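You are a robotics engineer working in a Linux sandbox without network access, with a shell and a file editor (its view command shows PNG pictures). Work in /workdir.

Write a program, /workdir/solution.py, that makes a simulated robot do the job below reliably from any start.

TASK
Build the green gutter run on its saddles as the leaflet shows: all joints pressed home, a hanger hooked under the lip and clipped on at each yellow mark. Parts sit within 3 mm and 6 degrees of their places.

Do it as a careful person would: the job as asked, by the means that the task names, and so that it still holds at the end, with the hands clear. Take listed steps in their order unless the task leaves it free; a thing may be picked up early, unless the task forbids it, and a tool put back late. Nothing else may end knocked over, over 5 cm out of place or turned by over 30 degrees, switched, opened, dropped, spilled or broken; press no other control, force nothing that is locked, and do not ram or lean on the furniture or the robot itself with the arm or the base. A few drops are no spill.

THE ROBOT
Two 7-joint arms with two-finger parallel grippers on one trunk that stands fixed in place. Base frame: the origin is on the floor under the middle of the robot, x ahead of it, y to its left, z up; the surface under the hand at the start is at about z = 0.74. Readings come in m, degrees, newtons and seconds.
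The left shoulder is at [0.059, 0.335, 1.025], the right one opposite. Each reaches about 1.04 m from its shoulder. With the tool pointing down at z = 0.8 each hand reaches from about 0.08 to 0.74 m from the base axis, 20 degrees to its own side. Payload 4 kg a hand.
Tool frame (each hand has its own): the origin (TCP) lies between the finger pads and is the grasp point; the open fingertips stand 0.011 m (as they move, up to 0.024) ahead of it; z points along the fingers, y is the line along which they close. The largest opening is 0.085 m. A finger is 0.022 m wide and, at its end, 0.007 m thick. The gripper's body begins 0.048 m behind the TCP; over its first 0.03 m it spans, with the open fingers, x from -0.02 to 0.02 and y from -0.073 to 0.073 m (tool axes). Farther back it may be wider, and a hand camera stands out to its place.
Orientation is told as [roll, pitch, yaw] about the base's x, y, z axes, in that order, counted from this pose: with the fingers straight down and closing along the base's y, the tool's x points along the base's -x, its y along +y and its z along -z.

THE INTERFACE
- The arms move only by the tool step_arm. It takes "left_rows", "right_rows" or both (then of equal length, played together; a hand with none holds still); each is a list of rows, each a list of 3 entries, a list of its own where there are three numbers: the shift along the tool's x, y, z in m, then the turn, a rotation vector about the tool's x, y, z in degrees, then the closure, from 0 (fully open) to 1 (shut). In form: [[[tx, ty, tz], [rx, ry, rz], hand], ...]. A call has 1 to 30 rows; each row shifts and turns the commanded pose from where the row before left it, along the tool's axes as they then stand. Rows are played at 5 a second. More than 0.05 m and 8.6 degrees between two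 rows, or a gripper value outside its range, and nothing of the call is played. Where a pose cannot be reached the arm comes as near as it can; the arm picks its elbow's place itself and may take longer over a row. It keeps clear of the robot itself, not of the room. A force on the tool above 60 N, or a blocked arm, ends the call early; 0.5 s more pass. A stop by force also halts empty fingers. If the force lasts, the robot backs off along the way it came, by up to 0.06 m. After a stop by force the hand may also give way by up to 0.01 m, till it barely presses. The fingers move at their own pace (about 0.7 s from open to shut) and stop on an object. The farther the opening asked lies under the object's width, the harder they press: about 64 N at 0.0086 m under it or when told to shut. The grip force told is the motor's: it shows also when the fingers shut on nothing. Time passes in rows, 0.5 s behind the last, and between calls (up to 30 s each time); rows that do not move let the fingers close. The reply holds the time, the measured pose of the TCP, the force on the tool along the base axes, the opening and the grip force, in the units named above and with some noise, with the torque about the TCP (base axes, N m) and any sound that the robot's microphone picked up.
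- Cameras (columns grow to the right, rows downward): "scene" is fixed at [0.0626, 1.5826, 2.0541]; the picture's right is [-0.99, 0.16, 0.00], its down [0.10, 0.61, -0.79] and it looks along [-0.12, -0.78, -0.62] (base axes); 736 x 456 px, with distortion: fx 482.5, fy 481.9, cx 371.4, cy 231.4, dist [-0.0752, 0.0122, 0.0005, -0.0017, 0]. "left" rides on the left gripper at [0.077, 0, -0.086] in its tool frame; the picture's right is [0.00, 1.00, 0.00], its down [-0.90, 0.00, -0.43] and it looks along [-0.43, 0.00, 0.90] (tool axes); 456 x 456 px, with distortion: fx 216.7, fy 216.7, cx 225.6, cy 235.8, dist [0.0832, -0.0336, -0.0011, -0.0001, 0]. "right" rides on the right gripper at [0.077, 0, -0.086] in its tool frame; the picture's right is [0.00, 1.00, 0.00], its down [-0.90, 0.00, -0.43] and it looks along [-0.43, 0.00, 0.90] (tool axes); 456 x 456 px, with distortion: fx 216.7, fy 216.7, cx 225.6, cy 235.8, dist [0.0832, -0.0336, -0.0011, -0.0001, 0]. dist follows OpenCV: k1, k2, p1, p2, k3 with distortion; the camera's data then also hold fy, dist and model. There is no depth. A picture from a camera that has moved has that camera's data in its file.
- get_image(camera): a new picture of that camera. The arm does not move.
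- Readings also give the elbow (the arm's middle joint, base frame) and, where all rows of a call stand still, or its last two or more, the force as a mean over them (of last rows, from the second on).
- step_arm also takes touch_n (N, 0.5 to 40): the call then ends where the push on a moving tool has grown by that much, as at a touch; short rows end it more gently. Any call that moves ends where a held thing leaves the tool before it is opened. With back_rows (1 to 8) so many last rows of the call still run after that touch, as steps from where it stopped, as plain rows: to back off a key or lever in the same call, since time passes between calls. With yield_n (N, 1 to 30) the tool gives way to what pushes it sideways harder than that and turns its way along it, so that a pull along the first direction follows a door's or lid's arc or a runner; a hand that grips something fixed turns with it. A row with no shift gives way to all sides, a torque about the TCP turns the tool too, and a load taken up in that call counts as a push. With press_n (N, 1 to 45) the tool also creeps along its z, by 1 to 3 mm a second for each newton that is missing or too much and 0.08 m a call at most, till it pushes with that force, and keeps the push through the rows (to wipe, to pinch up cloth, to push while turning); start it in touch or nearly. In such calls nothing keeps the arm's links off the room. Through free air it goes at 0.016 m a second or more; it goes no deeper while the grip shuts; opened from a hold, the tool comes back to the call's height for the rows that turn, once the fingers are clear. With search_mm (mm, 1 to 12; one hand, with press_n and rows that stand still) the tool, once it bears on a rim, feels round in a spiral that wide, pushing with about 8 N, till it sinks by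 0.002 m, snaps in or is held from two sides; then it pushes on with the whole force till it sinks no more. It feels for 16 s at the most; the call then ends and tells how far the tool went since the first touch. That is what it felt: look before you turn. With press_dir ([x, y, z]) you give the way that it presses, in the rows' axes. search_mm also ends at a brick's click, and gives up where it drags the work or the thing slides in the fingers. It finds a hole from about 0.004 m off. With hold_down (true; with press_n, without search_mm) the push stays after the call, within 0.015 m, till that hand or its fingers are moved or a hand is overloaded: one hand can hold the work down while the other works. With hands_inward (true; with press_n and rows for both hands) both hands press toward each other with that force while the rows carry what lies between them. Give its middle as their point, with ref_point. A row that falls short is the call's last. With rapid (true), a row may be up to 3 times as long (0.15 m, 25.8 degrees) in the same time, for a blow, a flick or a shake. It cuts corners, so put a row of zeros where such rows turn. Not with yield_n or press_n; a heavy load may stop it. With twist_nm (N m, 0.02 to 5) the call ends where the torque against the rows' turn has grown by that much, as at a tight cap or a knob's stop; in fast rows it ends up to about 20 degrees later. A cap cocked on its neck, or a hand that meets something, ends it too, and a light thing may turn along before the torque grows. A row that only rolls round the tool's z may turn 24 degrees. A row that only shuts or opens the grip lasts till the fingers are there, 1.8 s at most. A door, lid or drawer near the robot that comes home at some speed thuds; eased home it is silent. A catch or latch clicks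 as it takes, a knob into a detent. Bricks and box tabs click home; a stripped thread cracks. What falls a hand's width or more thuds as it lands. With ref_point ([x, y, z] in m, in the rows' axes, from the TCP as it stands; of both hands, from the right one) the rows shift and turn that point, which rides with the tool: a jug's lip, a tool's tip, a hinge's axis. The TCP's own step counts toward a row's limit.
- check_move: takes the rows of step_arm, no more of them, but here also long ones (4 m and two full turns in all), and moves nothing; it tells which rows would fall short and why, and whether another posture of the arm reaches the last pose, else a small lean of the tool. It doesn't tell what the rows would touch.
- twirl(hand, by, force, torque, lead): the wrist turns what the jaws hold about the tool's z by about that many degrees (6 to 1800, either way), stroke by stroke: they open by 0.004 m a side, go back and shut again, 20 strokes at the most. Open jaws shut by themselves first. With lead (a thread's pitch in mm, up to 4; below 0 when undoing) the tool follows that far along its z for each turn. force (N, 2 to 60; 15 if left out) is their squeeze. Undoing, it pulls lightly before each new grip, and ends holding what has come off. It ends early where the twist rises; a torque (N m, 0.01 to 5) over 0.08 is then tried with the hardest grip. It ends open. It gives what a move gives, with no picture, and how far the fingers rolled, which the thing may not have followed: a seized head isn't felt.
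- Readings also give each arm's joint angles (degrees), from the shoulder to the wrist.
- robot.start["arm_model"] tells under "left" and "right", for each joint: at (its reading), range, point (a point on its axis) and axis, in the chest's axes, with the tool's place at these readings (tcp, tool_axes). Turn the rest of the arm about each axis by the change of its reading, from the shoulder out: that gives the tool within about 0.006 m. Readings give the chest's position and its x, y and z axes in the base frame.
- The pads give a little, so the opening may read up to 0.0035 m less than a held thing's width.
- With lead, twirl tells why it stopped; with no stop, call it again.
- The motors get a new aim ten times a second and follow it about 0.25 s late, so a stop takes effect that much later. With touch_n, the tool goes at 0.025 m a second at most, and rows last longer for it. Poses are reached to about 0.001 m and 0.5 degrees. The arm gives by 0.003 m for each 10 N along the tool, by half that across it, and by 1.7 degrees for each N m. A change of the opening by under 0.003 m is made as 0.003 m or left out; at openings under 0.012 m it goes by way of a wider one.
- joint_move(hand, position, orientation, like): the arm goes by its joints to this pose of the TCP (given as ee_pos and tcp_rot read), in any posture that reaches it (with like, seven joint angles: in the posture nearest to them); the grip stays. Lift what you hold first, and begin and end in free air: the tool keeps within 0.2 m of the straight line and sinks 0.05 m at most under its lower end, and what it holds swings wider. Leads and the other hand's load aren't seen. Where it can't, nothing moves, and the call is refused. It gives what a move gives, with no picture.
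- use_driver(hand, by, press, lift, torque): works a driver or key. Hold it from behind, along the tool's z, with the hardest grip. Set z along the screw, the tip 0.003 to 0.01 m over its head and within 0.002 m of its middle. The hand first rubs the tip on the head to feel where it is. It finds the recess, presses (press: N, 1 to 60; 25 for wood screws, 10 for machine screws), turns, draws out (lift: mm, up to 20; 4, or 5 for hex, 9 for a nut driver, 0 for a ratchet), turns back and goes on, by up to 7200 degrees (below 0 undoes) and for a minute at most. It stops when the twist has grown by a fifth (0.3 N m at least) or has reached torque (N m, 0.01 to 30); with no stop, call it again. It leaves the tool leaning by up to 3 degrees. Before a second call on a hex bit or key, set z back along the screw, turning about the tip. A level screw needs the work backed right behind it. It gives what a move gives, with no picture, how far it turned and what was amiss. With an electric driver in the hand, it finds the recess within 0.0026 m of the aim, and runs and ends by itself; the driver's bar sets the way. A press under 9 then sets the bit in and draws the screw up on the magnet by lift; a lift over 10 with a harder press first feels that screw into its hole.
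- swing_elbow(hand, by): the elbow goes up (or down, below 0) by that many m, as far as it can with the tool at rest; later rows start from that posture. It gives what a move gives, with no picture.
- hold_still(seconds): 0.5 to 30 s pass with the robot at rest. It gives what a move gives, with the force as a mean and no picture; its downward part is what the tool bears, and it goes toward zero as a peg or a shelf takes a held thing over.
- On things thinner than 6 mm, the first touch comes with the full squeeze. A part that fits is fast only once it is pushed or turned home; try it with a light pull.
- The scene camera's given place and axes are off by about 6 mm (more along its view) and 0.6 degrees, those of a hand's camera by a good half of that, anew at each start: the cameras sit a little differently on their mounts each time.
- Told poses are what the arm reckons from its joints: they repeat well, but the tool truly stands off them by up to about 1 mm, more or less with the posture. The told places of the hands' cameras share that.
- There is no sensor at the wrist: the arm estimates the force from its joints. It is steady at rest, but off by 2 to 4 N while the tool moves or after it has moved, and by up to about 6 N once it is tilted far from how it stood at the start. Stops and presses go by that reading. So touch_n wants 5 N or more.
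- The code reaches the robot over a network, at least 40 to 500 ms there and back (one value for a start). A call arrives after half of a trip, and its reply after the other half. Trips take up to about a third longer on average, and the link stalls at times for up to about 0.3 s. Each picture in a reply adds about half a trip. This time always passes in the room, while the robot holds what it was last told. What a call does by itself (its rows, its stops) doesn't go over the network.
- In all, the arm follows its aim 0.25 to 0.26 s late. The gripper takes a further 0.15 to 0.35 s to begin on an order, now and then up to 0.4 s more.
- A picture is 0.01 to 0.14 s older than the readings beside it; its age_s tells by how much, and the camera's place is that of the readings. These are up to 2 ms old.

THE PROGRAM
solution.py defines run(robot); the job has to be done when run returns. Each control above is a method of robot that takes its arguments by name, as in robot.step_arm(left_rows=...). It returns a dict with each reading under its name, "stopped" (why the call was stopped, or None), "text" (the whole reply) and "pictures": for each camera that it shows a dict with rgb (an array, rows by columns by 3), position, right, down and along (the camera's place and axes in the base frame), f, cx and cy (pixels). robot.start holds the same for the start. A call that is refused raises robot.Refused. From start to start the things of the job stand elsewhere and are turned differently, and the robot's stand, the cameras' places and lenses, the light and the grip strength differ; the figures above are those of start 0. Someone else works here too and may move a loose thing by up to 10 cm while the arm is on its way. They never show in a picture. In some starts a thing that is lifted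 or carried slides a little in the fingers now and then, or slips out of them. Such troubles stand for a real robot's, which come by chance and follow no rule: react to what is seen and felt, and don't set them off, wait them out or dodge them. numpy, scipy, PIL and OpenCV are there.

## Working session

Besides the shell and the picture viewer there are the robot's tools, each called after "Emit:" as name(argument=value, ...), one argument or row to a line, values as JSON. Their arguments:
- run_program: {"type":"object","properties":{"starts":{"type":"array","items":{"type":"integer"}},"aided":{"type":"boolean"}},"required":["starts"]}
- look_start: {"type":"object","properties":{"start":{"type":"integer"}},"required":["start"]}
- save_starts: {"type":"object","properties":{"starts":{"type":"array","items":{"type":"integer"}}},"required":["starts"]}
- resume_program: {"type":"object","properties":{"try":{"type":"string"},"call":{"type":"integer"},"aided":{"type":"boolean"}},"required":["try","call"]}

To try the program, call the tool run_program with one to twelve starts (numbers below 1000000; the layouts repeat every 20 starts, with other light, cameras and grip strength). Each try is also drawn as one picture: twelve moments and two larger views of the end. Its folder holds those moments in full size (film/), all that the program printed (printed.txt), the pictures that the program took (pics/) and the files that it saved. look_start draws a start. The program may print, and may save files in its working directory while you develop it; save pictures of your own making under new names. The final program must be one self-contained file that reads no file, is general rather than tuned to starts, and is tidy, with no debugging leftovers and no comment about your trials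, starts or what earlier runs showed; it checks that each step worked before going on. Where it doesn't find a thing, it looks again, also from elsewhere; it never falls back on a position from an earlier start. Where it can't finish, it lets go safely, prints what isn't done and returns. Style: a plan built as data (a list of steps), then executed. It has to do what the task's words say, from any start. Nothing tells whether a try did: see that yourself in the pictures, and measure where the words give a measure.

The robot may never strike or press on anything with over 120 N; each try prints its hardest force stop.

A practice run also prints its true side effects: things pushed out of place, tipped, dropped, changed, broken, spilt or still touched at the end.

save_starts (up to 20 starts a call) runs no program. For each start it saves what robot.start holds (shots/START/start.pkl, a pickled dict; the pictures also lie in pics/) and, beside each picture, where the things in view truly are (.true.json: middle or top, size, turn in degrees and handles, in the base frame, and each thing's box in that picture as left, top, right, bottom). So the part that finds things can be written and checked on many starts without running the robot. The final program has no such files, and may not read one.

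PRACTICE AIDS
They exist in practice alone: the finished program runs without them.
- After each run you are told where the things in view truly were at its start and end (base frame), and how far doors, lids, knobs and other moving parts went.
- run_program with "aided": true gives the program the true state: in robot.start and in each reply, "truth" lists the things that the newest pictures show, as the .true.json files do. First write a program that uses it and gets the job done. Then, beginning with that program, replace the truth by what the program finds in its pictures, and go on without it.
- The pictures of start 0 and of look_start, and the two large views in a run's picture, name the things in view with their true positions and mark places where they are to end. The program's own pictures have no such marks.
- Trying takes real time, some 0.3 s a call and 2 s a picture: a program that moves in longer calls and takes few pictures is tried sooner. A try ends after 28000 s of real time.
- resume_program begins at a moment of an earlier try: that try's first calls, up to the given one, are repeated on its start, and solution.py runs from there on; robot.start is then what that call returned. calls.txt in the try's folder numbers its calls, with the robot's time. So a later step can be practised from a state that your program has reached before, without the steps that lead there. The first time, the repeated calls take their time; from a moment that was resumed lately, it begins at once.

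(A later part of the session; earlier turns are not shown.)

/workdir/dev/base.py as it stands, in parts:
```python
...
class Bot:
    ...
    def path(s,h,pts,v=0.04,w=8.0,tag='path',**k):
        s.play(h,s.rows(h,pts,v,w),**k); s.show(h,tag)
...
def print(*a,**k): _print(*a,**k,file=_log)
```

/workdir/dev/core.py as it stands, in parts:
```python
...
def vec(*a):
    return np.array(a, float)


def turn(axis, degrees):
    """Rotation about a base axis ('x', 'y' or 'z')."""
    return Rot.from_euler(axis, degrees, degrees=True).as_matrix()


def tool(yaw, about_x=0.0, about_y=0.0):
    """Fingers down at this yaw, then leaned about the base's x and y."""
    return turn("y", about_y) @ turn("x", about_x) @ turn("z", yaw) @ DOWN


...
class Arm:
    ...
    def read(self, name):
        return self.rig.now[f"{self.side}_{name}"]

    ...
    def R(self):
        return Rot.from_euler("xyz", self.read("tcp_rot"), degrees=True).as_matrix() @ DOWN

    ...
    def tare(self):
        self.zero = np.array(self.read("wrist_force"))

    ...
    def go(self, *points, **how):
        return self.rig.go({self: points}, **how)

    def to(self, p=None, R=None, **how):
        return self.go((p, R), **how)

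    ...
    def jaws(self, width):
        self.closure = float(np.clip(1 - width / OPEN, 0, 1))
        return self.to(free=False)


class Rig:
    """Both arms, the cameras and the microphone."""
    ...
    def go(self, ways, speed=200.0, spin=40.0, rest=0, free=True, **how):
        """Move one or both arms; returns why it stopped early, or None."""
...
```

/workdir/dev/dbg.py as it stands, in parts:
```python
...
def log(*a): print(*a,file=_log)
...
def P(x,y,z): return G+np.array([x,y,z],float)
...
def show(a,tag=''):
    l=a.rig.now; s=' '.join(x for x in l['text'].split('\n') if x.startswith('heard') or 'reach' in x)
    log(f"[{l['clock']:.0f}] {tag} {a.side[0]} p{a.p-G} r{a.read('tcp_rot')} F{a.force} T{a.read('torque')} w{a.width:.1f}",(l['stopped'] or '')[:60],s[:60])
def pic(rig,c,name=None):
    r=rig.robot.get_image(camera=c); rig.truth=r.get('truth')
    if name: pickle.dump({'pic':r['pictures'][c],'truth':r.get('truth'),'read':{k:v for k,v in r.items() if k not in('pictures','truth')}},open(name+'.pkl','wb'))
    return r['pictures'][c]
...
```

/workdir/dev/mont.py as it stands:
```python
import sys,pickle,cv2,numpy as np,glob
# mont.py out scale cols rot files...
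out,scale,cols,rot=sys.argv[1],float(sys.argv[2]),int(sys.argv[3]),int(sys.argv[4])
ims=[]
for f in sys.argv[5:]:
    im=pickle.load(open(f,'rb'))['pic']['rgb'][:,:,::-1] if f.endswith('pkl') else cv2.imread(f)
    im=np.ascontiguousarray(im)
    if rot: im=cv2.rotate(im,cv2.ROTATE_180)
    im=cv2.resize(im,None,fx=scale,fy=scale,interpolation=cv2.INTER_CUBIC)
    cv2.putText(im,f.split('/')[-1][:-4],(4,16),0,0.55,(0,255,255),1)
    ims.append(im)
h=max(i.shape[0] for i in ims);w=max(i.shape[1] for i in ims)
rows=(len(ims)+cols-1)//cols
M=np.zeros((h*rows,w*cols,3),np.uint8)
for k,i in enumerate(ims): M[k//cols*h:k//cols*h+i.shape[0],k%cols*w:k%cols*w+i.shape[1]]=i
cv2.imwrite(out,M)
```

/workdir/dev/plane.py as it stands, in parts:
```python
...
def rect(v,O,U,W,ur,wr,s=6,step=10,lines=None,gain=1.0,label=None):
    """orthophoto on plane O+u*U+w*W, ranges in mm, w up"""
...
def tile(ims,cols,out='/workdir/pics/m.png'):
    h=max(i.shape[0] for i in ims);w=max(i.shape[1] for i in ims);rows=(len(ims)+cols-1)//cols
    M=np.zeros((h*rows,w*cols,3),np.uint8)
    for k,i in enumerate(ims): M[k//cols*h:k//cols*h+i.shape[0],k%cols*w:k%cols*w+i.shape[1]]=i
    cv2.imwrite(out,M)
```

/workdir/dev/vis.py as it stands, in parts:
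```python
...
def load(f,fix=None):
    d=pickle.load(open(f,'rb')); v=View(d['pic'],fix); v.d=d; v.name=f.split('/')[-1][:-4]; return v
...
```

Emit:
resume_program(
  try="034_start7",
  call=50,
  aided=true,
)

```text
start 7: the program ran to its end; ended at 122 s after 18 calls; force stops 0; side effects: run hanger is still touched; picture: runs/035_start7/film.png
truly, at the start (base frame, m): long green gutter middle [0.52, 0.25, 0.833], turned -90.0 degrees; hidden hanger middle [0.357, 0.24, 0.773], turned -90.0 degrees; hidden hanger middle [0.357, 0.165, 0.773], turned -90.0 degrees; hidden hanger middle [0.357, 0.09, 0.773], turned -90.0 degrees; wire leaf strainer middle [0.346, 0.547, 0.789], turned 92.0 degrees; green slip joiner middle [0.357, -0.006, 0.799], turned 0.0 degrees; short green gutter middle [0.357, -0.18, 0.797], turned 0.0 degrees; green left-hand end cap middle [0.522, 0.518, 0.8], turned -180.0 degrees; green right-hand end cap middle [0.522, -0.215, 0.8], turned 0.0 degrees; drop outlet middle [0.354, 0.314, 0.768], turned 157.0 degrees; clip middle [0.42, 0.09, 0.774], turned to -6.0 degrees (shut -6.0, open 25.0); gutter kit board middle [0.45, 0.15, 0.768], turned -90.0 degrees; orange crew t-shirt middle [0.783, -0.152, 0.784], its own corners (two of the hem, then the upper outer ends) [[0.877, -0.144, 0.743], [0.773, -0.171, 0.742], [0.864, -0.023, 0.752], [0.852, -0.212, 0.741]], the middle of its top edge [0.673, -0.12, 0.744], 12% lying open
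truly, at the end (base frame, m): long green gutter middle [0.521, 0.247, 0.834], turned -90.0 degrees; hidden hanger middle [0.357, 0.24, 0.773], turned -90.0 degrees; hidden hanger middle [0.357, 0.165, 0.773], turned -90.0 degrees; hidden hanger middle [0.524, -0.018, 0.883], turned -90.0 degrees; wire leaf strainer middle [0.346, 0.547, 0.789], turned 92.0 degrees; green slip joiner middle [0.521, 0.086, 0.832], turned 0.0 degrees; short green gutter middle [0.522, -0.01, 0.834], turned 0.0 degrees; green left-hand end cap middle [0.522, 0.517, 0.8], turned -180.0 degrees; green right-hand end cap middle [0.573, -0.215, 0.8], turned -1.0 degrees; drop outlet middle [0.354, 0.314, 0.768], turned 157.0 degrees; clip middle [0.586, -0.018, 0.895], turned to -6.0 degrees (shut -6.0, open 25.0); gutter kit board middle [0.45, 0.15, 0.768], turned -90.0 degrees; orange crew t-shirt middle [0.783, -0.152, 0.784], its own corners (two of the hem, then the upper outer ends) [[0.877, -0.144, 0.743], [0.773, -0.171, 0.742], [0.864, -0.023, 0.752], [0.852, -0.212, 0.741]], the middle of its top edge [0.673, -0.12, 0.744], 12% lying open; folded crew t-shirt middle [0.649, -0.464, 0.769], turned -89.0 degrees; folded crew t-shirt middle [0.666, -0.459, 0.749], turned -91.0 degrees
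truly, parts that move: clip turns from -6 (shut) to 25 (open) degrees: -6 at the start, -6 to -6 on the way, -6 at the end; clip turns from -6 (shut) to 25 (open) degrees: -6 at the start, -6 to -6 on the way, -6 at the end; clip turns from -6 (shut) to 25 (open) degrees: -6 at the start, -6 to -6 on the way, -6 at the end; clip turns from -6 (shut) to 25 (open) degrees: -6 at the start, -6 to -6 on the way, -6 at the end; clip turns from -6 (shut) to 25 (open) degrees: -6 at the start, -6 to -6 on the way, -6 at the end
```

```bash
cd /workdir; cat runs/035_start7/log.txt | cut -c1-150; python3 dev/mont.py pics/m.png 1.4 3 0 runs/035_start7/{a,c,b,d,e,f}.pkl
```

```text
[103]  r p[   0.3 -390.   129.2] r[-0.4, -44.7, 90.3] F[ 0.6 -1.4 -1.6] T[0.36, 0.2, -0.04] w0.0  
[112]  l p[-152.4 -161.3   -7.7] r[0.2, 1.3, 179.9] F[-2.4 -1.7  6. ] T[0.45, -0.53, 0.11] w22.0  
      long [ 3. -2. 45.] -90.0 0
      hidden hanger [-156. -159.  161.] -89.0 1  [0. 0. 0.]
      clip [ -93. -159.  160.]   -6.0 [ -93. -159.  168.]
[117]  l p[  15.9 -267.5  115.6] r[-0.3, 30.4, 179.8] F[ 2.2 -0.3 -0.2] T[0.3, 0.18, 0.18] w22.0  
      long [ 3. -2. 45.] -90.0 0
      hidden hanger [  10. -268.  104.] -90.0 29  [0. 0. 0.]
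      clip [  65. -267.  135.]   -6.0 [  61. -268.  142.]
      long [ 3. -2. 45.] -90.0 0
      hidden hanger [  10. -268.  103.] -90.0 29  [0. 0. 0.]
      clip [  65. -267.  135.]   -6.0 [  61. -267.  142.]
[119]  l p[   3.4 -267.5  114.4] r[-0.3, 30.3, 179.7] F[ 1.   1.4 -2.4] T[0.05, -0.15, -0.07] w22.0  
      long [ 0. -2. 46.] -90.0 2
      hidden hanger [  -2. -268.  103.] -90.0 29  [0. 0. 0.]
      clip [  53. -267.  134.]   -6.0 [  49. -267.  141.]
[120]  l p[   8.4 -267.4  108.1] r[-0.2, 19.9, 179.8] F[-0.7  0.3  1.5] T[0.16, 0.21, 0.09] w22.0  
      long [ 0. -2. 45.] -90.0 1
      hidden hanger [   1. -268.   97.] -90.0 19  [0. 0. 0.]
      clip [  60. -267.  118.]   -6.0 [  58. -267.  126.]
[122]  l p[  12.9 -268.1  104.6] r[0.2, 11.3, 179.9] F[-4.   1.   9.3] T[0.29, -0.26, 0.06] w22.0  
      long [ 1. -3. 46.] -90.0 1
      hidden hanger [   4. -268.   95.] -90.0 11  [0. 0. 0.]
      clip [  66. -268.  107.]   -6.0 [  64. -268.  115.]
```

View /workdir/pics/m.png

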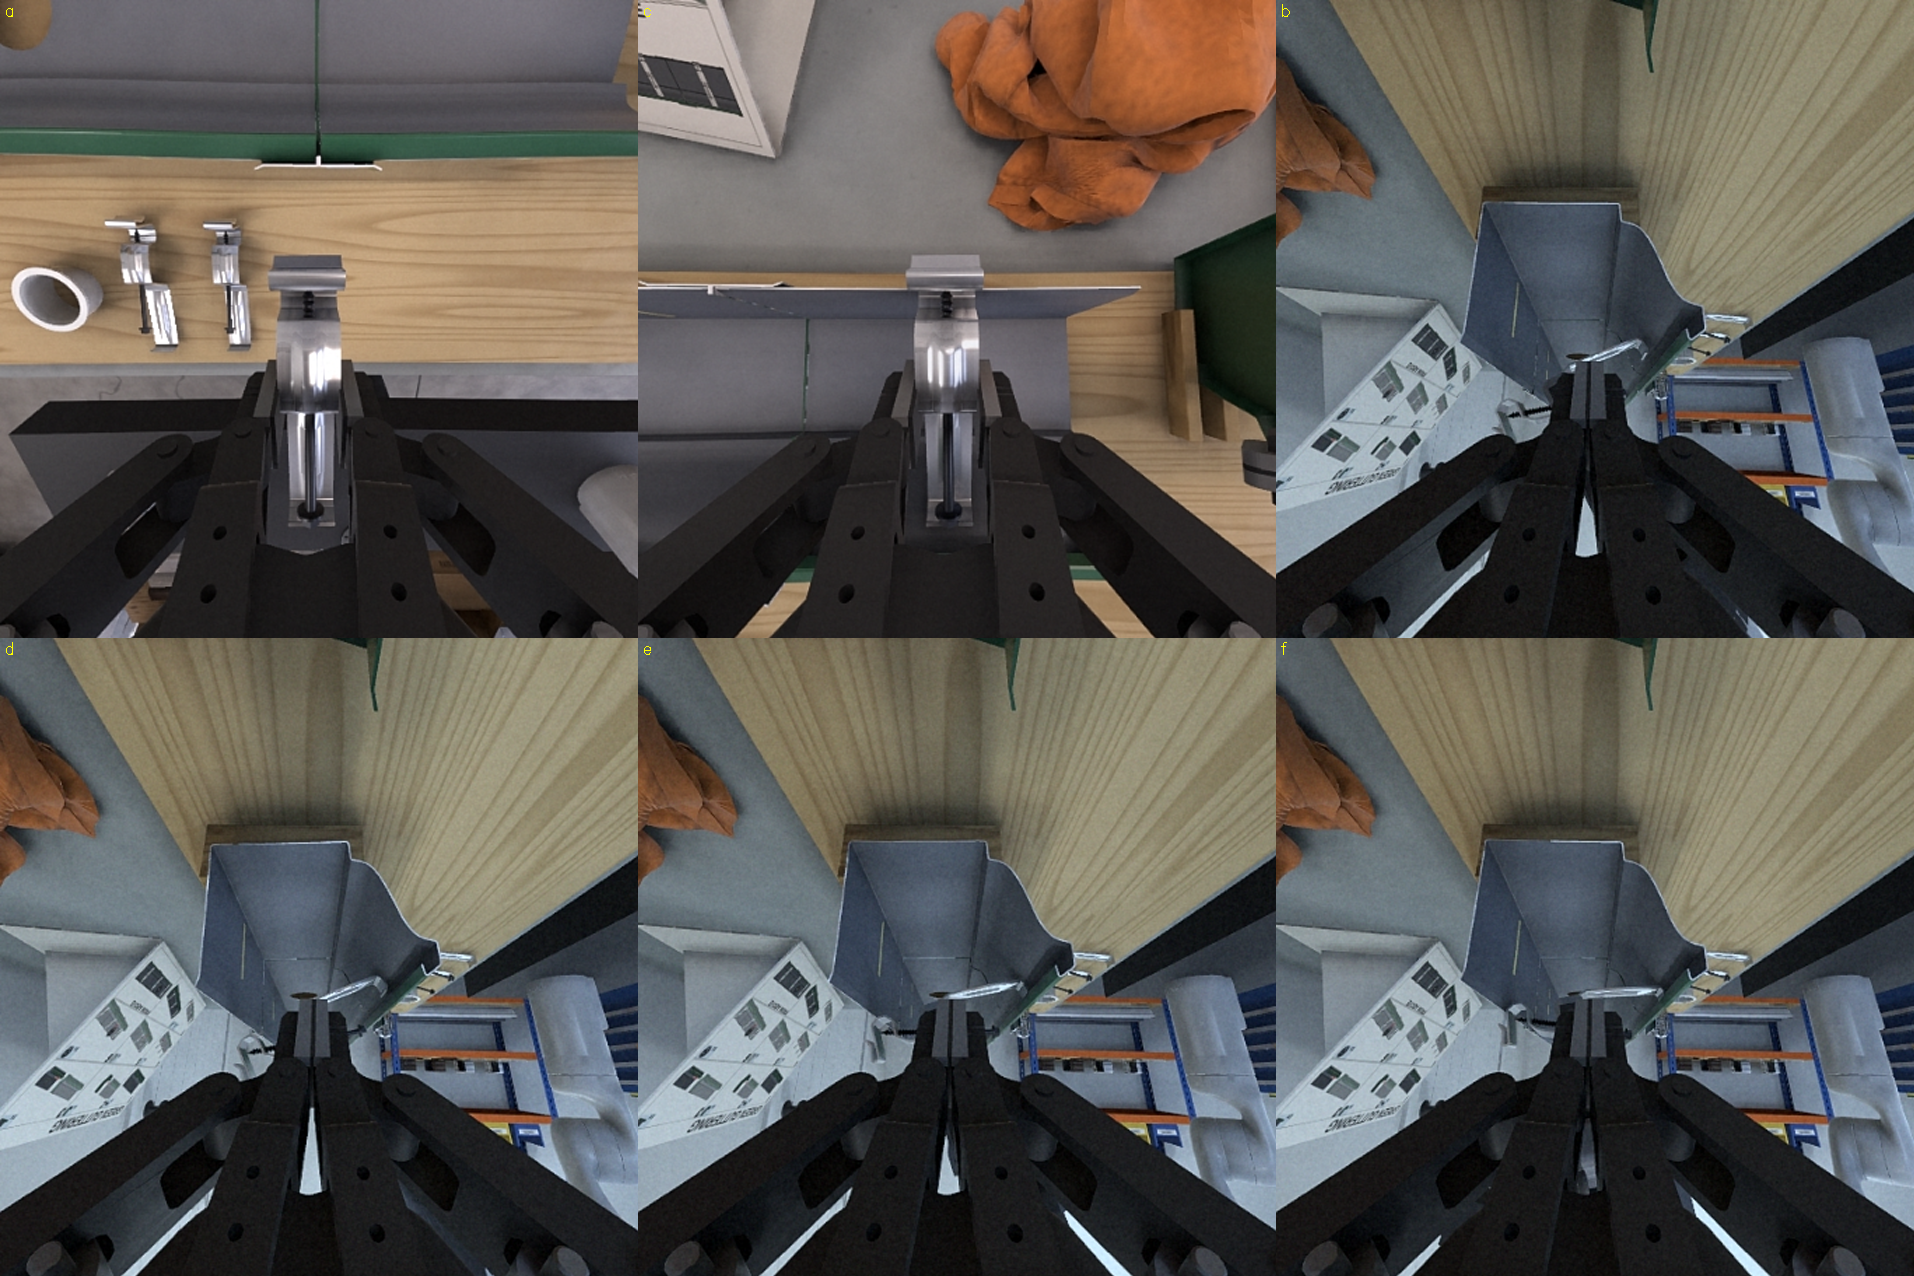

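```bash
cd /workdir; cat runs/035_start7/calls.txt | tail -20; cat > /tmp/a.py <<'EOF'
import sys; sys.path.insert(0,'/workdir/dev')
from plane import *
import pickle
fx=pickle.load(open('/workdir/dev/fix7.pkl','rb')); print(fx)
ims=[]
for n in 'bdef':
    v=load(f'/workdir/runs/035_start7/{n}.pkl',fx['right'] if isinstance(fx,dict) else None)
    ims.append(rect(v,[0.52,0.25-0.279,0.788],[1,0,0],[0,0,1],(-75,85),(40,150),s=6,gain=1.3))
tile(ims,2)
d=pickle.load(open('/workdir/runs/035_start7/a.pkl','rb')); print(d['read']['text'])
EOF
python3 /tmp/a.py
```

```text
49 93.9 s step_arm
50 95.4 s step_arm
51 97.2 s step_arm
52 100.2 s step_arm
53 103.3 s step_arm
54 104.7 s step_arm
55 107.7 s step_arm
56 110.0 s step_arm
57 111.9 s step_arm
58 113.6 s step_arm
59 113.7 s get_image
60 116.9 s step_arm
61 117.0 s get_image
62 117.1 s get_image
63 118.6 s step_arm
64 118.7 s get_image
65 120.3 s step_arm
66 120.3 s get_image
67 121.9 s step_arm
68 122.0 s get_image
{'right': array([ 0.0014542 ,  0.00053017,  0.00085964, -0.00484339, -0.00439586,
       -0.00691294]), 'left': array([0.0017773 , 0.00246159, 0.00061703, 0.00100751, 0.00790578,
       0.00027575])}
taken
```

View /workdir/pics/m.png

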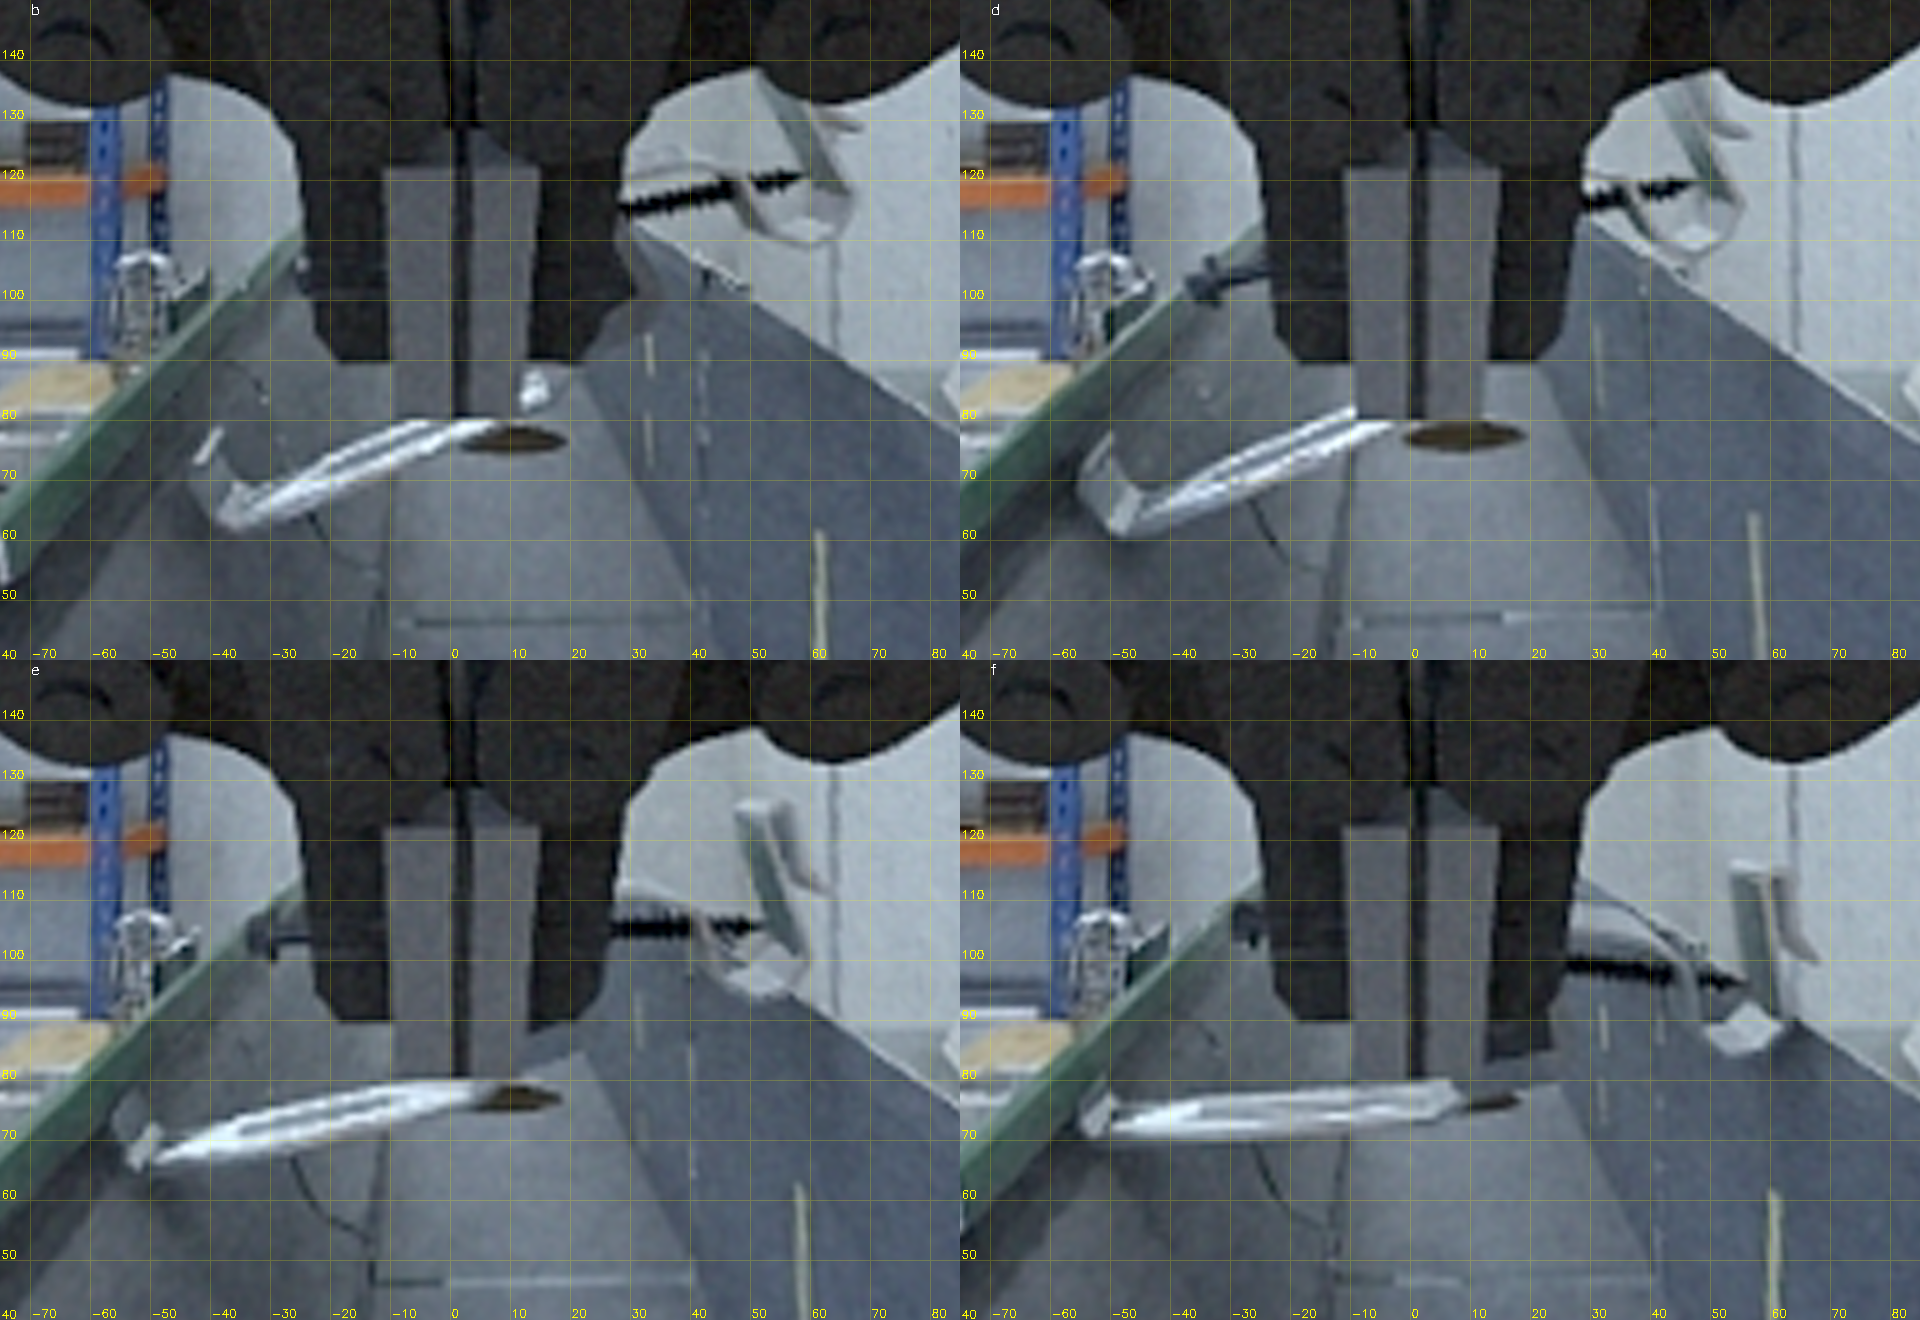

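```bash
cd /workdir; cat > dev/e26.py <<'EOF'

GRIP=vec(12,0,26)
def hang_pose(heel_x,heel_z,y,tilt):
    Q=turn('y',-tilt)
    return P(heel_x+2.5,y,heel_z)+Q@(GRIP-vec(-58.5,0,6)), Q@tool(180)
def trh(rig,c,name=None):
    pic(rig,c,name); s=''
    for t in rig.truth:
        if ('hanger' in t['name'] or t['name']=='clip') and t['centre'][2]>0.80:
            s+=f"{t['name'][:6]} {np.round(np.array(t['centre'])*1000-G)} {t.get('yaw','')} {t.get('tilt','')} {t.get('now','')} | "
        if 'long' in t['name']: s+=f"long {np.round(np.array(t['centre'])*1000-G)} {t.get('yaw','')} {t.get('tilt','')} | "
    log('      ',s)
def run(robot):
    rig=Rig(robot); L,R=rig.left,rig.right
    R.jaws(0); R.to(P(0,-400,150),tool(180)); R.to(P(0,-390,160),tool(90,45)); show(R)
    L.jaws(42); L.to(P(-163+12,-160,120),tool(180)); show(L); log(L.aim_p-G)
    L.to(P(-163+12,-160,-36+27),speed=80); show(L); log(L.aim_p-G)
    L.to(free=False,rest=2); show(L)
    L.jaws(18); show(L); L.jaws(0); show(L)
    L.to(P(-163+12,-160,170)); show(L); log(L.aim_p-G); L.to(free=False,rest=2); show(L)
    y=-267
    L.go(hang_pose(-38,110,y,30),hang_pose(-38,65,y,30),speed=100); show(L); L.tare()
    for k,(x,z,t) in enumerate([(-50,65,30),(-53.5,67,20),(-56,68,10),(-56,68,5),(-55.5,67.5,2.5),(-55.5,67,0),(-55.5,65,0),(-55.5,62,0),(-55.5,59,0)]):
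        L.go(hang_pose(x,z,y,t),speed=20,spin=10,free=False,rest=1); show(L,f'{x} {z} {t}'); trh(rig,'right',f'p{k}')
        if rig.sounds: break
EOF
cat dev/core.py dev/dbg.py dev/e26.py > solution.py
```

```text
(no output)
```

Emit:
resume_program(
  try="034_start7",
  call=50,
  aided=true,
)

```text
start 7: the program ran to its end; ended at 133 s after 30 calls; force stops 0; side effects: run hanger is still touched; picture: runs/036_start7/film.png
truly, at the start (base frame, m): long green gutter middle [0.52, 0.25, 0.833], turned -90.0 degrees; hidden hanger middle [0.357, 0.24, 0.773], turned -90.0 degrees; hidden hanger middle [0.357, 0.165, 0.773], turned -90.0 degrees; hidden hanger middle [0.357, 0.09, 0.773], turned -90.0 degrees; wire leaf strainer middle [0.346, 0.547, 0.789], turned 92.0 degrees; green slip joiner middle [0.357, -0.006, 0.799], turned 0.0 degrees; short green gutter middle [0.357, -0.18, 0.797], turned 0.0 degrees; green left-hand end cap middle [0.522, 0.518, 0.8], turned -180.0 degrees; green right-hand end cap middle [0.522, -0.215, 0.8], turned 0.0 degrees; drop outlet middle [0.354, 0.314, 0.768], turned 157.0 degrees; clip middle [0.42, 0.09, 0.774], turned to -6.0 degrees (shut -6.0, open 25.0); gutter kit board middle [0.45, 0.15, 0.768], turned -90.0 degrees; orange crew t-shirt middle [0.783, -0.152, 0.784], its own corners (two of the hem, then the upper outer ends) [[0.877, -0.144, 0.743], [0.773, -0.171, 0.742], [0.864, -0.023, 0.752], [0.852, -0.212, 0.741]], the middle of its top edge [0.673, -0.12, 0.744], 12% lying open
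truly, at the end (base frame, m): long green gutter middle [0.525, 0.246, 0.835], turned -90.0 degrees; hidden hanger middle [0.357, 0.24, 0.773], turned -90.0 degrees; hidden hanger middle [0.357, 0.165, 0.773], turned -90.0 degrees; hidden hanger middle [0.525, -0.019, 0.872], turned -90.0 degrees; wire leaf strainer middle [0.346, 0.547, 0.789], turned 92.0 degrees; green slip joiner middle [0.526, 0.085, 0.833], turned 0.0 degrees; short green gutter middle [0.526, -0.012, 0.835], turned 0.0 degrees; green left-hand end cap middle [0.522, 0.517, 0.8], turned -180.0 degrees; drop outlet middle [0.354, 0.314, 0.768], turned 157.0 degrees; gutter kit board middle [0.45, 0.15, 0.768], turned -90.0 degrees; orange crew t-shirt middle [0.783, -0.152, 0.784], its own corners (two of the hem, then the upper outer ends) [[0.877, -0.144, 0.743], [0.773, -0.171, 0.742], [0.864, -0.023, 0.752], [0.852, -0.212, 0.741]], the middle of its top edge [0.673, -0.12, 0.744], 12% lying open; folded crew t-shirt middle [0.649, -0.464, 0.769], turned -89.0 degrees; folded crew t-shirt middle [0.666, -0.459, 0.749], turned -91.0 degrees
truly, parts that move: clip turns from -6 (shut) to 25 (open) degrees: -6 at the start, -6 to -0.1 on the way, -1.6 at the end
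```

```bash
cd /workdir; cat runs/036_start7/log.txt | cut -c1-150
```

```text
[104]  r p[   0.4 -390.6  159.7] r[0.0, -44.9, 89.8] F[ 0.8 -0.8 -1.7] T[0.31, 0.33, -0.21] w0.0  
[108]  l p[-150.9 -159.9  120.2] r[0.1, 0.0, -179.8] F[ 2.9  0.4 -0.1] T[-0.06, 0.63, 0.23] w42.4  
[-151.  -160.   120.1]
[110]  l p[-149.8 -160.7   -7.5] r[0.2, 0.7, -179.9] F[ 0.9 -0.2  1.8] T[0.06, 0.1, 0.08] w42.4  
[-150.6 -160.2   -8.5]
[111]  l p[-150.8 -160.2   -7.6] r[0.1, 0.4, 180.0] F[ 0.9 -0.5  1.4] T[0.09, 0.07, 0.09] w42.4  
[113]  l p[-150.7 -160.3   -7.8] r[0.1, 0.4, 180.0] F[0.3 0.  2.7] T[0.02, -0.09, 0.07] w22.0  
[114]  l p[-150.7 -160.3   -7.8] r[-0.1, 0.4, -180.0] F[0.3 0.2 2.7] T[-0.01, -0.01, 0.13] w22.0  
[116]  l p[-150.5 -159.7  170.3] r[-0.1, -0.1, 179.9] F[ 1.6 -0.6 -0.8] T[0.17, 0.36, 0.06] w22.0  
[-150.9 -159.9  170.1]
[117]  l p[-150.4 -159.7  169.8] r[-0.1, -0.1, 180.0] F[ 1.5 -0.5 -0.8] T[0.16, 0.33, 0.05] w22.0  
[121]  l p[  15.7 -267.3  116.6] r[0.2, 29.9, -179.7] F[ 1.3 -1.1 -1.4] T[0.2, -0.21, -0.09] w22.0  
[122] -50 65 30 l p[   3.9 -267.2  117.2] r[0.3, 29.9, -179.7] F[0.6 0.7 0.6] T[0.21, 0.19, -0.03] w22.0  
       long [ 6. -2. 47.] -89.0 7 | hidden [  -3. -267.  105.] -90.0 30  | clip [  52. -267.  137.]   -6.0 | 
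[124] -53.5 67 20 l p[   9.  -267.6  109.9] r[0.1, 19.7, -179.9] F[-0.3  1.  -0.6] T[0.13, -0.04, 0.07] w22.0  
       long [ 7. -3. 47.] -90.0 7 | hidden [   0. -268.   99.] -90.0 20  | clip [  59. -268.  121.]   -6.0 | 
[126] -56 68 10 l p[  12.8 -266.3   99.1] r[0.1, 9.9, 179.7] F[0.  0.4 1.4] T[0.08, 0.08, 0.16] w22.0  
       long [ 6. -3. 47.] -90.0 7 | hidden [   2. -266.   90.] -90.0 12  | clip [  64. -267.  103.]   -4.6 | 
[128] -56 68 5 l p[  15.7 -267.9   99.6] r[0.3, 6.2, 179.9] F[-3.1  1.6  7.9] T[0.11, -0.34, 0.15] w22.0  
       long [ 5. -4. 48.] -90.0 6 | hidden [   4. -268.   91.] -90.0 9  | clip [  67. -268.  102.]   -0.1 | 
[129] -55.5 67.5 2.5 l p[  16.8 -268.    94. ] r[0.1, 2.5, 179.9] F[-3.6  1.6  6.6] T[-0.08, 0.02, 0.06] w22.0  
       long [ 5. -4. 47.] -90.0 7 | hidden [   4. -268.   85.] -90.0 8  | 
[130] -55.5 67 0 l p[  17.7 -268.5   91.8] r[0.2, 0.5, 179.9] F[-3.9  1.9  8.8] T[0.08, -0.07, 0.23] w22.0  
       long [ 5. -4. 47.] -90.0 7 | hidden [   5. -269.   84.] -90.0 6  | 
[131] -55.5 65 0 l p[  17.7 -268.6   91.7] r[0.2, 0.5, 179.9] F[-5.   2.8 12. ] T[0.11, -0.07, 0.22] w22.0  
       long [ 5. -4. 47.] -90.0 7 | hidden [   5. -269.   84.] -90.0 6  | 
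[132] -55.5 62 0 l p[  17.7 -268.8   91.7] r[0.2, 0.6, 179.9] F[-6.3  3.7 16.5] T[0.15, -0.03, 0.24] w22.0  
       long [ 5. -4. 47.] -90.0 7 | hidden [   5. -269.   84.] -90.0 6  | 
[133] -55.5 59 0 l p[  17.8 -268.8   91.7] r[0.2, 0.6, 179.9] F[-6.2  2.6 20.3] T[0.23, 0.05, 0.25] w22.0  
       long [ 5. -4. 47.] -90.0 7 | hidden [   5. -269.   84.] -90.0 6  | 
```

```bash
cd /workdir; cat > /tmp/a.py <<'EOF'
import sys; sys.path.insert(0,'/workdir/dev')
from plane import *
import pickle
fx=pickle.load(open('/workdir/dev/fix7.pkl','rb'))
ims=[]
for n in ['p0','p2','p3','p8']:
    v=load(f'/workdir/runs/036_start7/{n}.pkl',fx['right'])
    ims.append(rect(v,[0.52,0.25-0.279,0.788],[1,0,0],[0,0,1],(-85,90),(-20,150),s=4.5,gain=1.3))
tile(ims,2)
EOF
python3 /tmp/a.py
```

```text
(no output)
```

View /workdir/pics/m.png

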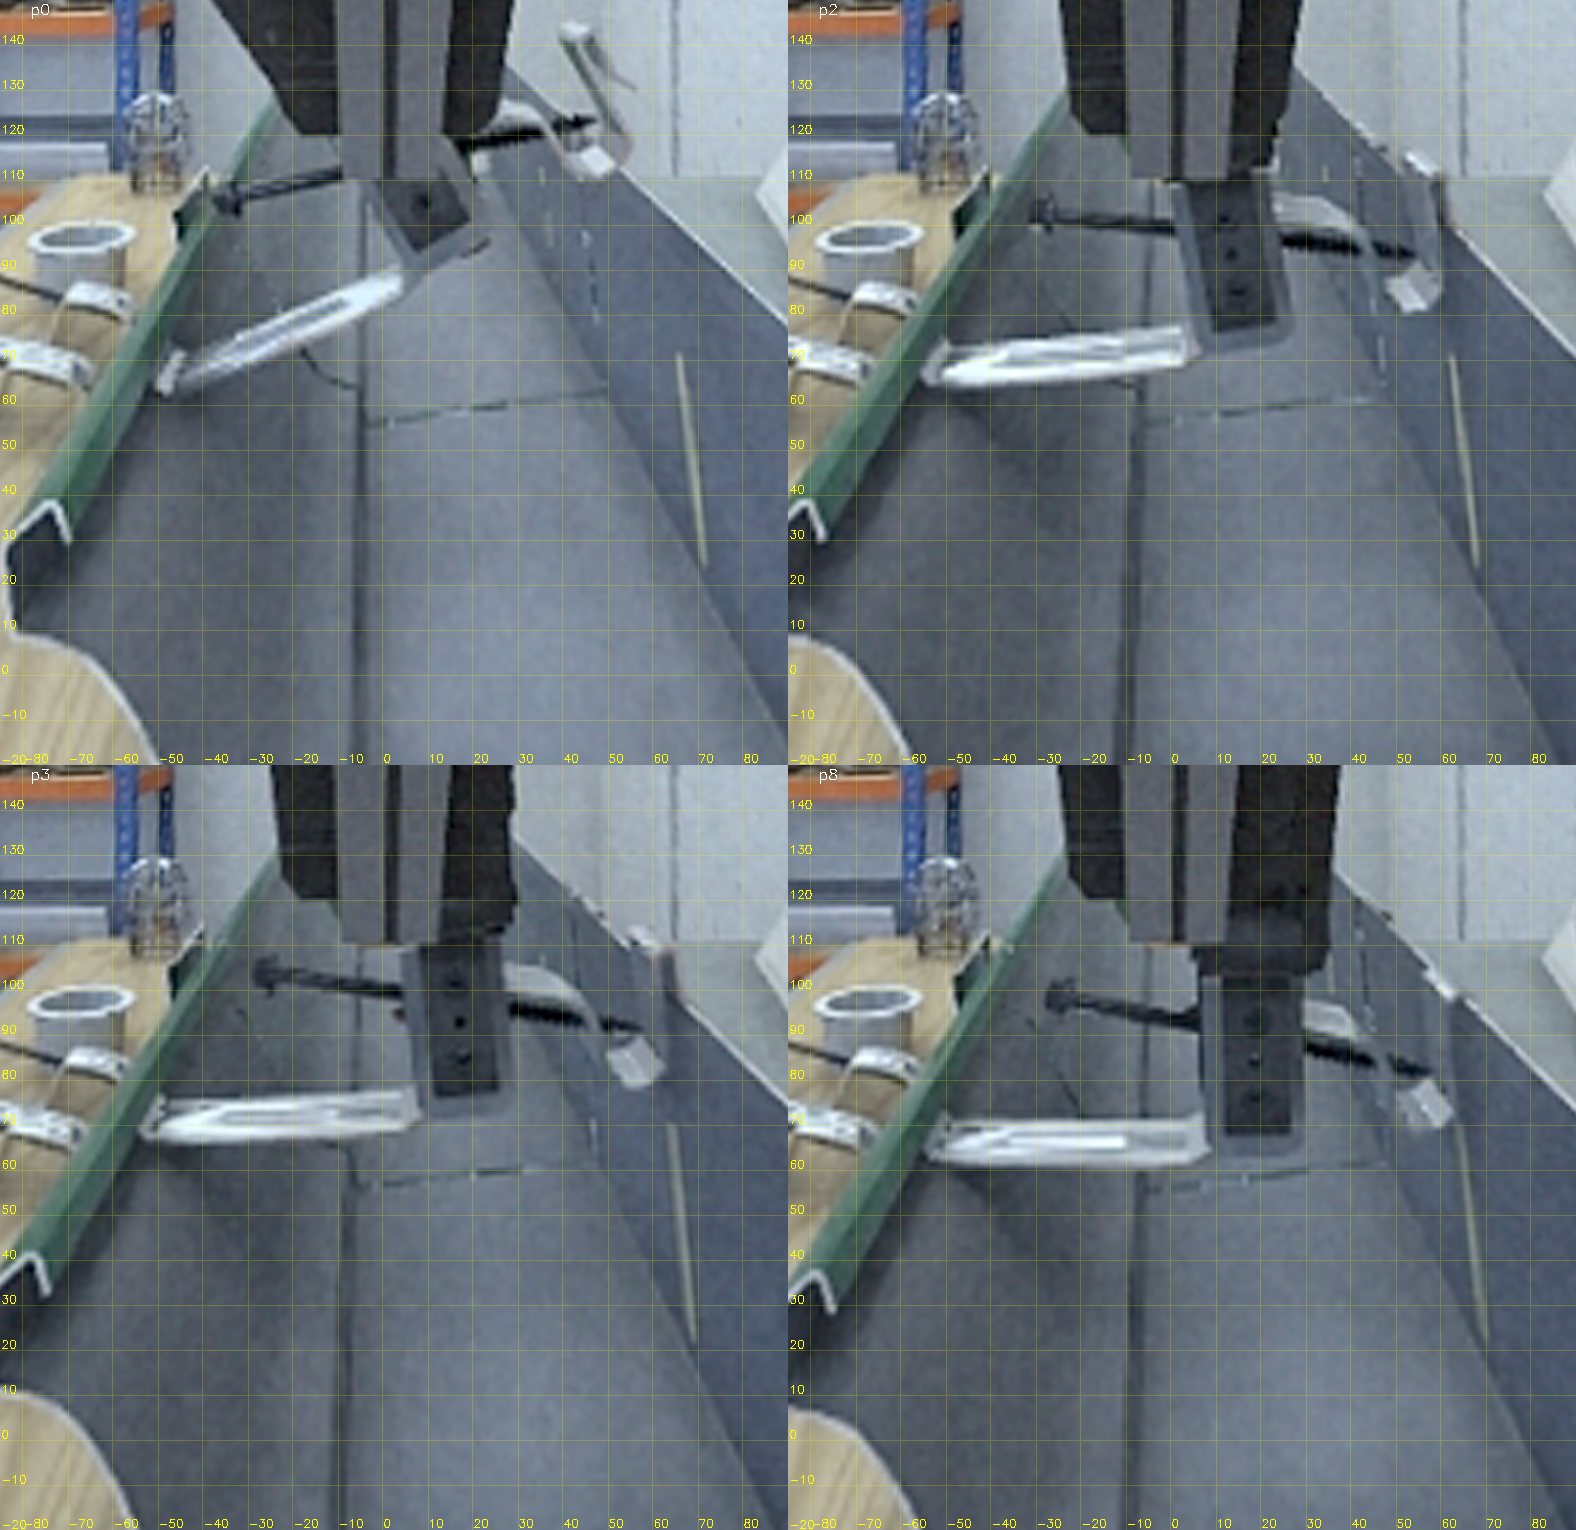

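```bash
cd /workdir; cat runs/036_start7/calls.txt | sed -n 50,66p; python3 - <<'EOF'
s=open('/workdir/dev/e26.py').read()
i=s.index("    y=-267")
s=s[:i]+'''    y=-267; trh(rig,'right')
    L.go(hang_pose(-38,110,y,30),speed=100); show(L); trh(rig,'right','a')
    L.go(hang_pose(-38,65,y,30),speed=100); show(L); L.tare(); trh(rig,'right','b')
    for k,(x,z,t) in enumerate([(-42,65,30),(-46,65,30),(-50,65,30)]):
        L.go(hang_pose(x,z,y,t),speed=20,spin=10,free=False,rest=1); show(L,f'{x} {z} {t}'); trh(rig,'right',f'p{k}')
'''
open('/workdir/dev/e27.py','w').write(s)
EOF
cat dev/core.py dev/dbg.py dev/e27.py > solution.py
```

```text
50 95.4 s step_arm
51 97.4 s step_arm
52 100.4 s step_arm
53 103.5 s step_arm
54 104.9 s step_arm
55 107.9 s step_arm
56 110.2 s step_arm
57 111.4 s step_arm
58 113.4 s step_arm
59 114.5 s step_arm
60 116.2 s step_arm
61 117.4 s step_arm
62 120.6 s step_arm
63 122.1 s step_arm
64 122.2 s get_image
65 124.0 s step_arm
66 124.1 s get_image
```

Emit:
resume_program(
  try="034_start7",
  call=50,
  aided=true,
)

```text
start 7: the program ran to its end; ended at 125 s after 22 calls; force stops 0; side effects: run hanger is still touched; picture: runs/037_start7/film.png
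truly, at the start (base frame, m): long green gutter middle [0.52, 0.25, 0.833], turned -90.0 degrees; hidden hanger middle [0.357, 0.24, 0.773], turned -90.0 degrees; hidden hanger middle [0.357, 0.165, 0.773], turned -90.0 degrees; hidden hanger middle [0.357, 0.09, 0.773], turned -90.0 degrees; wire leaf strainer middle [0.346, 0.547, 0.789], turned 92.0 degrees; green slip joiner middle [0.357, -0.006, 0.799], turned 0.0 degrees; short green gutter middle [0.357, -0.18, 0.797], turned 0.0 degrees; green left-hand end cap middle [0.522, 0.518, 0.8], turned -180.0 degrees; green right-hand end cap middle [0.522, -0.215, 0.8], turned 0.0 degrees; drop outlet middle [0.354, 0.314, 0.768], turned 157.0 degrees; clip middle [0.42, 0.09, 0.774], turned to -6.0 degrees (shut -6.0, open 25.0); gutter kit board middle [0.45, 0.15, 0.768], turned -90.0 degrees; orange crew t-shirt middle [0.783, -0.152, 0.784], its own corners (two of the hem, then the upper outer ends) [[0.877, -0.144, 0.743], [0.773, -0.171, 0.742], [0.864, -0.023, 0.752], [0.852, -0.212, 0.741]], the middle of its top edge [0.673, -0.12, 0.744], 12% lying open
truly, at the end (base frame, m): long green gutter middle [0.521, 0.248, 0.834], turned -90.0 degrees; hidden hanger middle [0.357, 0.24, 0.773], turned -90.0 degrees; hidden hanger middle [0.357, 0.165, 0.773], turned -90.0 degrees; hidden hanger middle [0.52, -0.017, 0.888], turned -90.0 degrees; wire leaf strainer middle [0.346, 0.547, 0.789], turned 92.0 degrees; green slip joiner middle [0.52, 0.087, 0.832], turned 0.0 degrees; short green gutter middle [0.519, -0.01, 0.834], turned 0.0 degrees; green left-hand end cap middle [0.522, 0.517, 0.8], turned -180.0 degrees; drop outlet middle [0.354, 0.314, 0.768], turned 157.0 degrees; clip middle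 [0.576, -0.017, 0.919], turned to -6.0 degrees (shut -6.0, open 25.0); gutter kit board middle [0.45, 0.15, 0.768], turned -90.0 degrees; orange crew t-shirt middle [0.783, -0.152, 0.784], its own corners (two of the hem, then the upper outer ends) [[0.877, -0.144, 0.743], [0.773, -0.171, 0.742], [0.864, -0.023, 0.752], [0.852, -0.212, 0.741]], the middle of its top edge [0.673, -0.12, 0.744], 12% lying open; folded crew t-shirt middle [0.649, -0.464, 0.769], turned -89.0 degrees; folded crew t-shirt middle [0.666, -0.459, 0.749], turned -91.0 degrees
truly, parts that move: clip turns from -6 (shut) to 25 (open) degrees: -6 at the start, -6 to -6 on the way, -6 at the end
```

```bash
cd /workdir; cat runs/037_start7/log.txt | cut -c1-150 | tail -14
```

```text
[116]  l p[-149.4 -159.9  170. ] r[-0.1, 0.1, -179.8] F[ 1.6 -0.5 -0.8] T[0.08, 0.25, -0.01] w22.0  
[-150.5 -160.   170. ]
[117]  l p[-149.3 -160.   169.5] r[-0.1, 0.1, -179.8] F[ 1.6 -0.5 -0.6] T[0.08, 0.23, -0.01] w22.0  
       long [ 3. -2. 45.] -90.0 0 | hidden [-160. -160.  157.] -90.0 1  | clip [ -97. -160.  156.]   -6.0 | 
[120]  l p[  16.8 -267.8  161.1] r[-0.1, 29.5, 180.0] F[ 0.8  1.6 -1.5] T[-0.1, -0.08, -0.01] w22.0  
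       long [ 3. -2. 45.] -90.0 0 | hidden [  13. -268.  144.] -90.0 28  | 
[121]  l p[  16.  -266.8  115.7] r[-0.1, 29.5, -180.0] F[ 1.3 -0.8 -0.6] T[0.15, 0.09, 0.16] w22.0  
       long [ 3. -2. 45.] -90.0 0 | hidden [  13. -267.   99.] -90.0 28  | clip [  69. -267.  129.]   -6.0 | 
[123] -42 65 30 l p[  11.9 -267.3  116.8] r[0.2, 29.9, -179.8] F[0.6 0.6 0.4] T[0.14, 0.19, 0.04] w22.0  
       long [ 3. -2. 45.] -90.0 0 | hidden [   9. -267.  100.] -90.0 28  | clip [  64. -267.  131.]   -6.0 | 
[124] -46 65 30 l p[   8.1 -266.7  117.1] r[0.2, 29.9, -179.9] F[ 0.   1.6 -0.3] T[0.13, -0.07, -0.07] w22.0  
       long [ 3. -2. 45.] -90.0 0 | hidden [   5. -267.  101.] -90.0 28  | clip [  60. -267.  131.]   -6.0 | 
[125] -50 65 30 l p[   4.  -267.3  117.2] r[0.2, 29.9, -179.9] F[ 2.6 -0.2  0.4] T[0.23, 0.14, 0.0] w22.0  
       long [ 1. -2. 46.] -90.0 2 | hidden [   0. -267.  100.] -90.0 28  | clip [  56. -267.  131.]   -6.0 | 
```

```bash
cd /workdir; python3 - <<'EOF'
s=open('/workdir/dev/e26.py').read()
i=s.index("    R.jaws(0); R.to(P(0,-400")
s=s[:i]+'''    y=-267; show(L); trh(rig,'right','a')
    for k,(x,z,t) in enumerate([(-42,65,30),(-46,65,30),(-50,65,30)]):
        L.go(hang_pose(x,z,y,t),speed=20,spin=10,free=False,rest=1); show(L,f'{x} {z} {t}'); trh(rig,'right',f'p{k}')
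'''
open('/workdir/dev/e27.py','w').write(s)
EOF
cat dev/core.py dev/dbg.py dev/e27.py > solution.py
```

```text
(no output)
```

Emit:
resume_program(
  try="036_start7",
  call=62,
  aided=true,
)

```text
start 7: the program ran to its end; ended at 124 s after 7 calls; force stops 0; side effects: run hanger is still touched; picture: runs/038_start7/film.png
truly, at the start (base frame, m): long green gutter middle [0.52, 0.25, 0.833], turned -90.0 degrees; hidden hanger middle [0.357, 0.24, 0.773], turned -90.0 degrees; hidden hanger middle [0.357, 0.165, 0.773], turned -90.0 degrees; hidden hanger middle [0.357, 0.09, 0.773], turned -90.0 degrees; wire leaf strainer middle [0.346, 0.547, 0.789], turned 92.0 degrees; green slip joiner middle [0.357, -0.006, 0.799], turned 0.0 degrees; short green gutter middle [0.357, -0.18, 0.797], turned 0.0 degrees; green left-hand end cap middle [0.522, 0.518, 0.8], turned -180.0 degrees; green right-hand end cap middle [0.522, -0.215, 0.8], turned 0.0 degrees; drop outlet middle [0.354, 0.314, 0.768], turned 157.0 degrees; clip middle [0.42, 0.09, 0.774], turned to -6.0 degrees (shut -6.0, open 25.0); gutter kit board middle [0.45, 0.15, 0.768], turned -90.0 degrees; orange crew t-shirt middle [0.783, -0.152, 0.784], its own corners (two of the hem, then the upper outer ends) [[0.877, -0.144, 0.743], [0.773, -0.171, 0.742], [0.864, -0.023, 0.752], [0.852, -0.212, 0.741]], the middle of its top edge [0.673, -0.12, 0.744], 12% lying open
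truly, at the end (base frame, m): long green gutter middle [0.526, 0.248, 0.835], turned -89.0 degrees; hidden hanger middle [0.357, 0.24, 0.773], turned -90.0 degrees; hidden hanger middle [0.357, 0.165, 0.773], turned -90.0 degrees; hidden hanger middle [0.517, -0.017, 0.893], turned -90.0 degrees; wire leaf strainer middle [0.346, 0.547, 0.789], turned 92.0 degrees; green slip joiner middle [0.528, 0.086, 0.833], turned 1.0 degrees; short green gutter middle [0.529, -0.01, 0.835], turned 1.0 degrees; green left-hand end cap middle [0.522, 0.517, 0.8], turned -180.0 degrees; drop outlet middle [0.354, 0.314, 0.768], turned 157.0 degrees; clip middle [0.572, -0.017, 0.926], turned to -6.0 degrees (shut -6.0, open 25.0); gutter kit board middle [0.45, 0.15, 0.768], turned -90.0 degrees; orange crew t-shirt middle [0.783, -0.152, 0.784], its own corners (two of the hem, then the upper outer ends) [[0.877, -0.144, 0.743], [0.773, -0.171, 0.742], [0.864, -0.023, 0.752], [0.852, -0.212, 0.741]], the middle of its top edge [0.673, -0.12, 0.744], 12% lying open; folded crew t-shirt middle [0.649, -0.464, 0.769], turned -89.0 degrees; folded crew t-shirt middle [0.666, -0.459, 0.749], turned -91.0 degrees
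truly, parts that move: clip turns from -6 (shut) to 25 (open) degrees: -6 at the start, -6 to -6 on the way, -6 at the end
```

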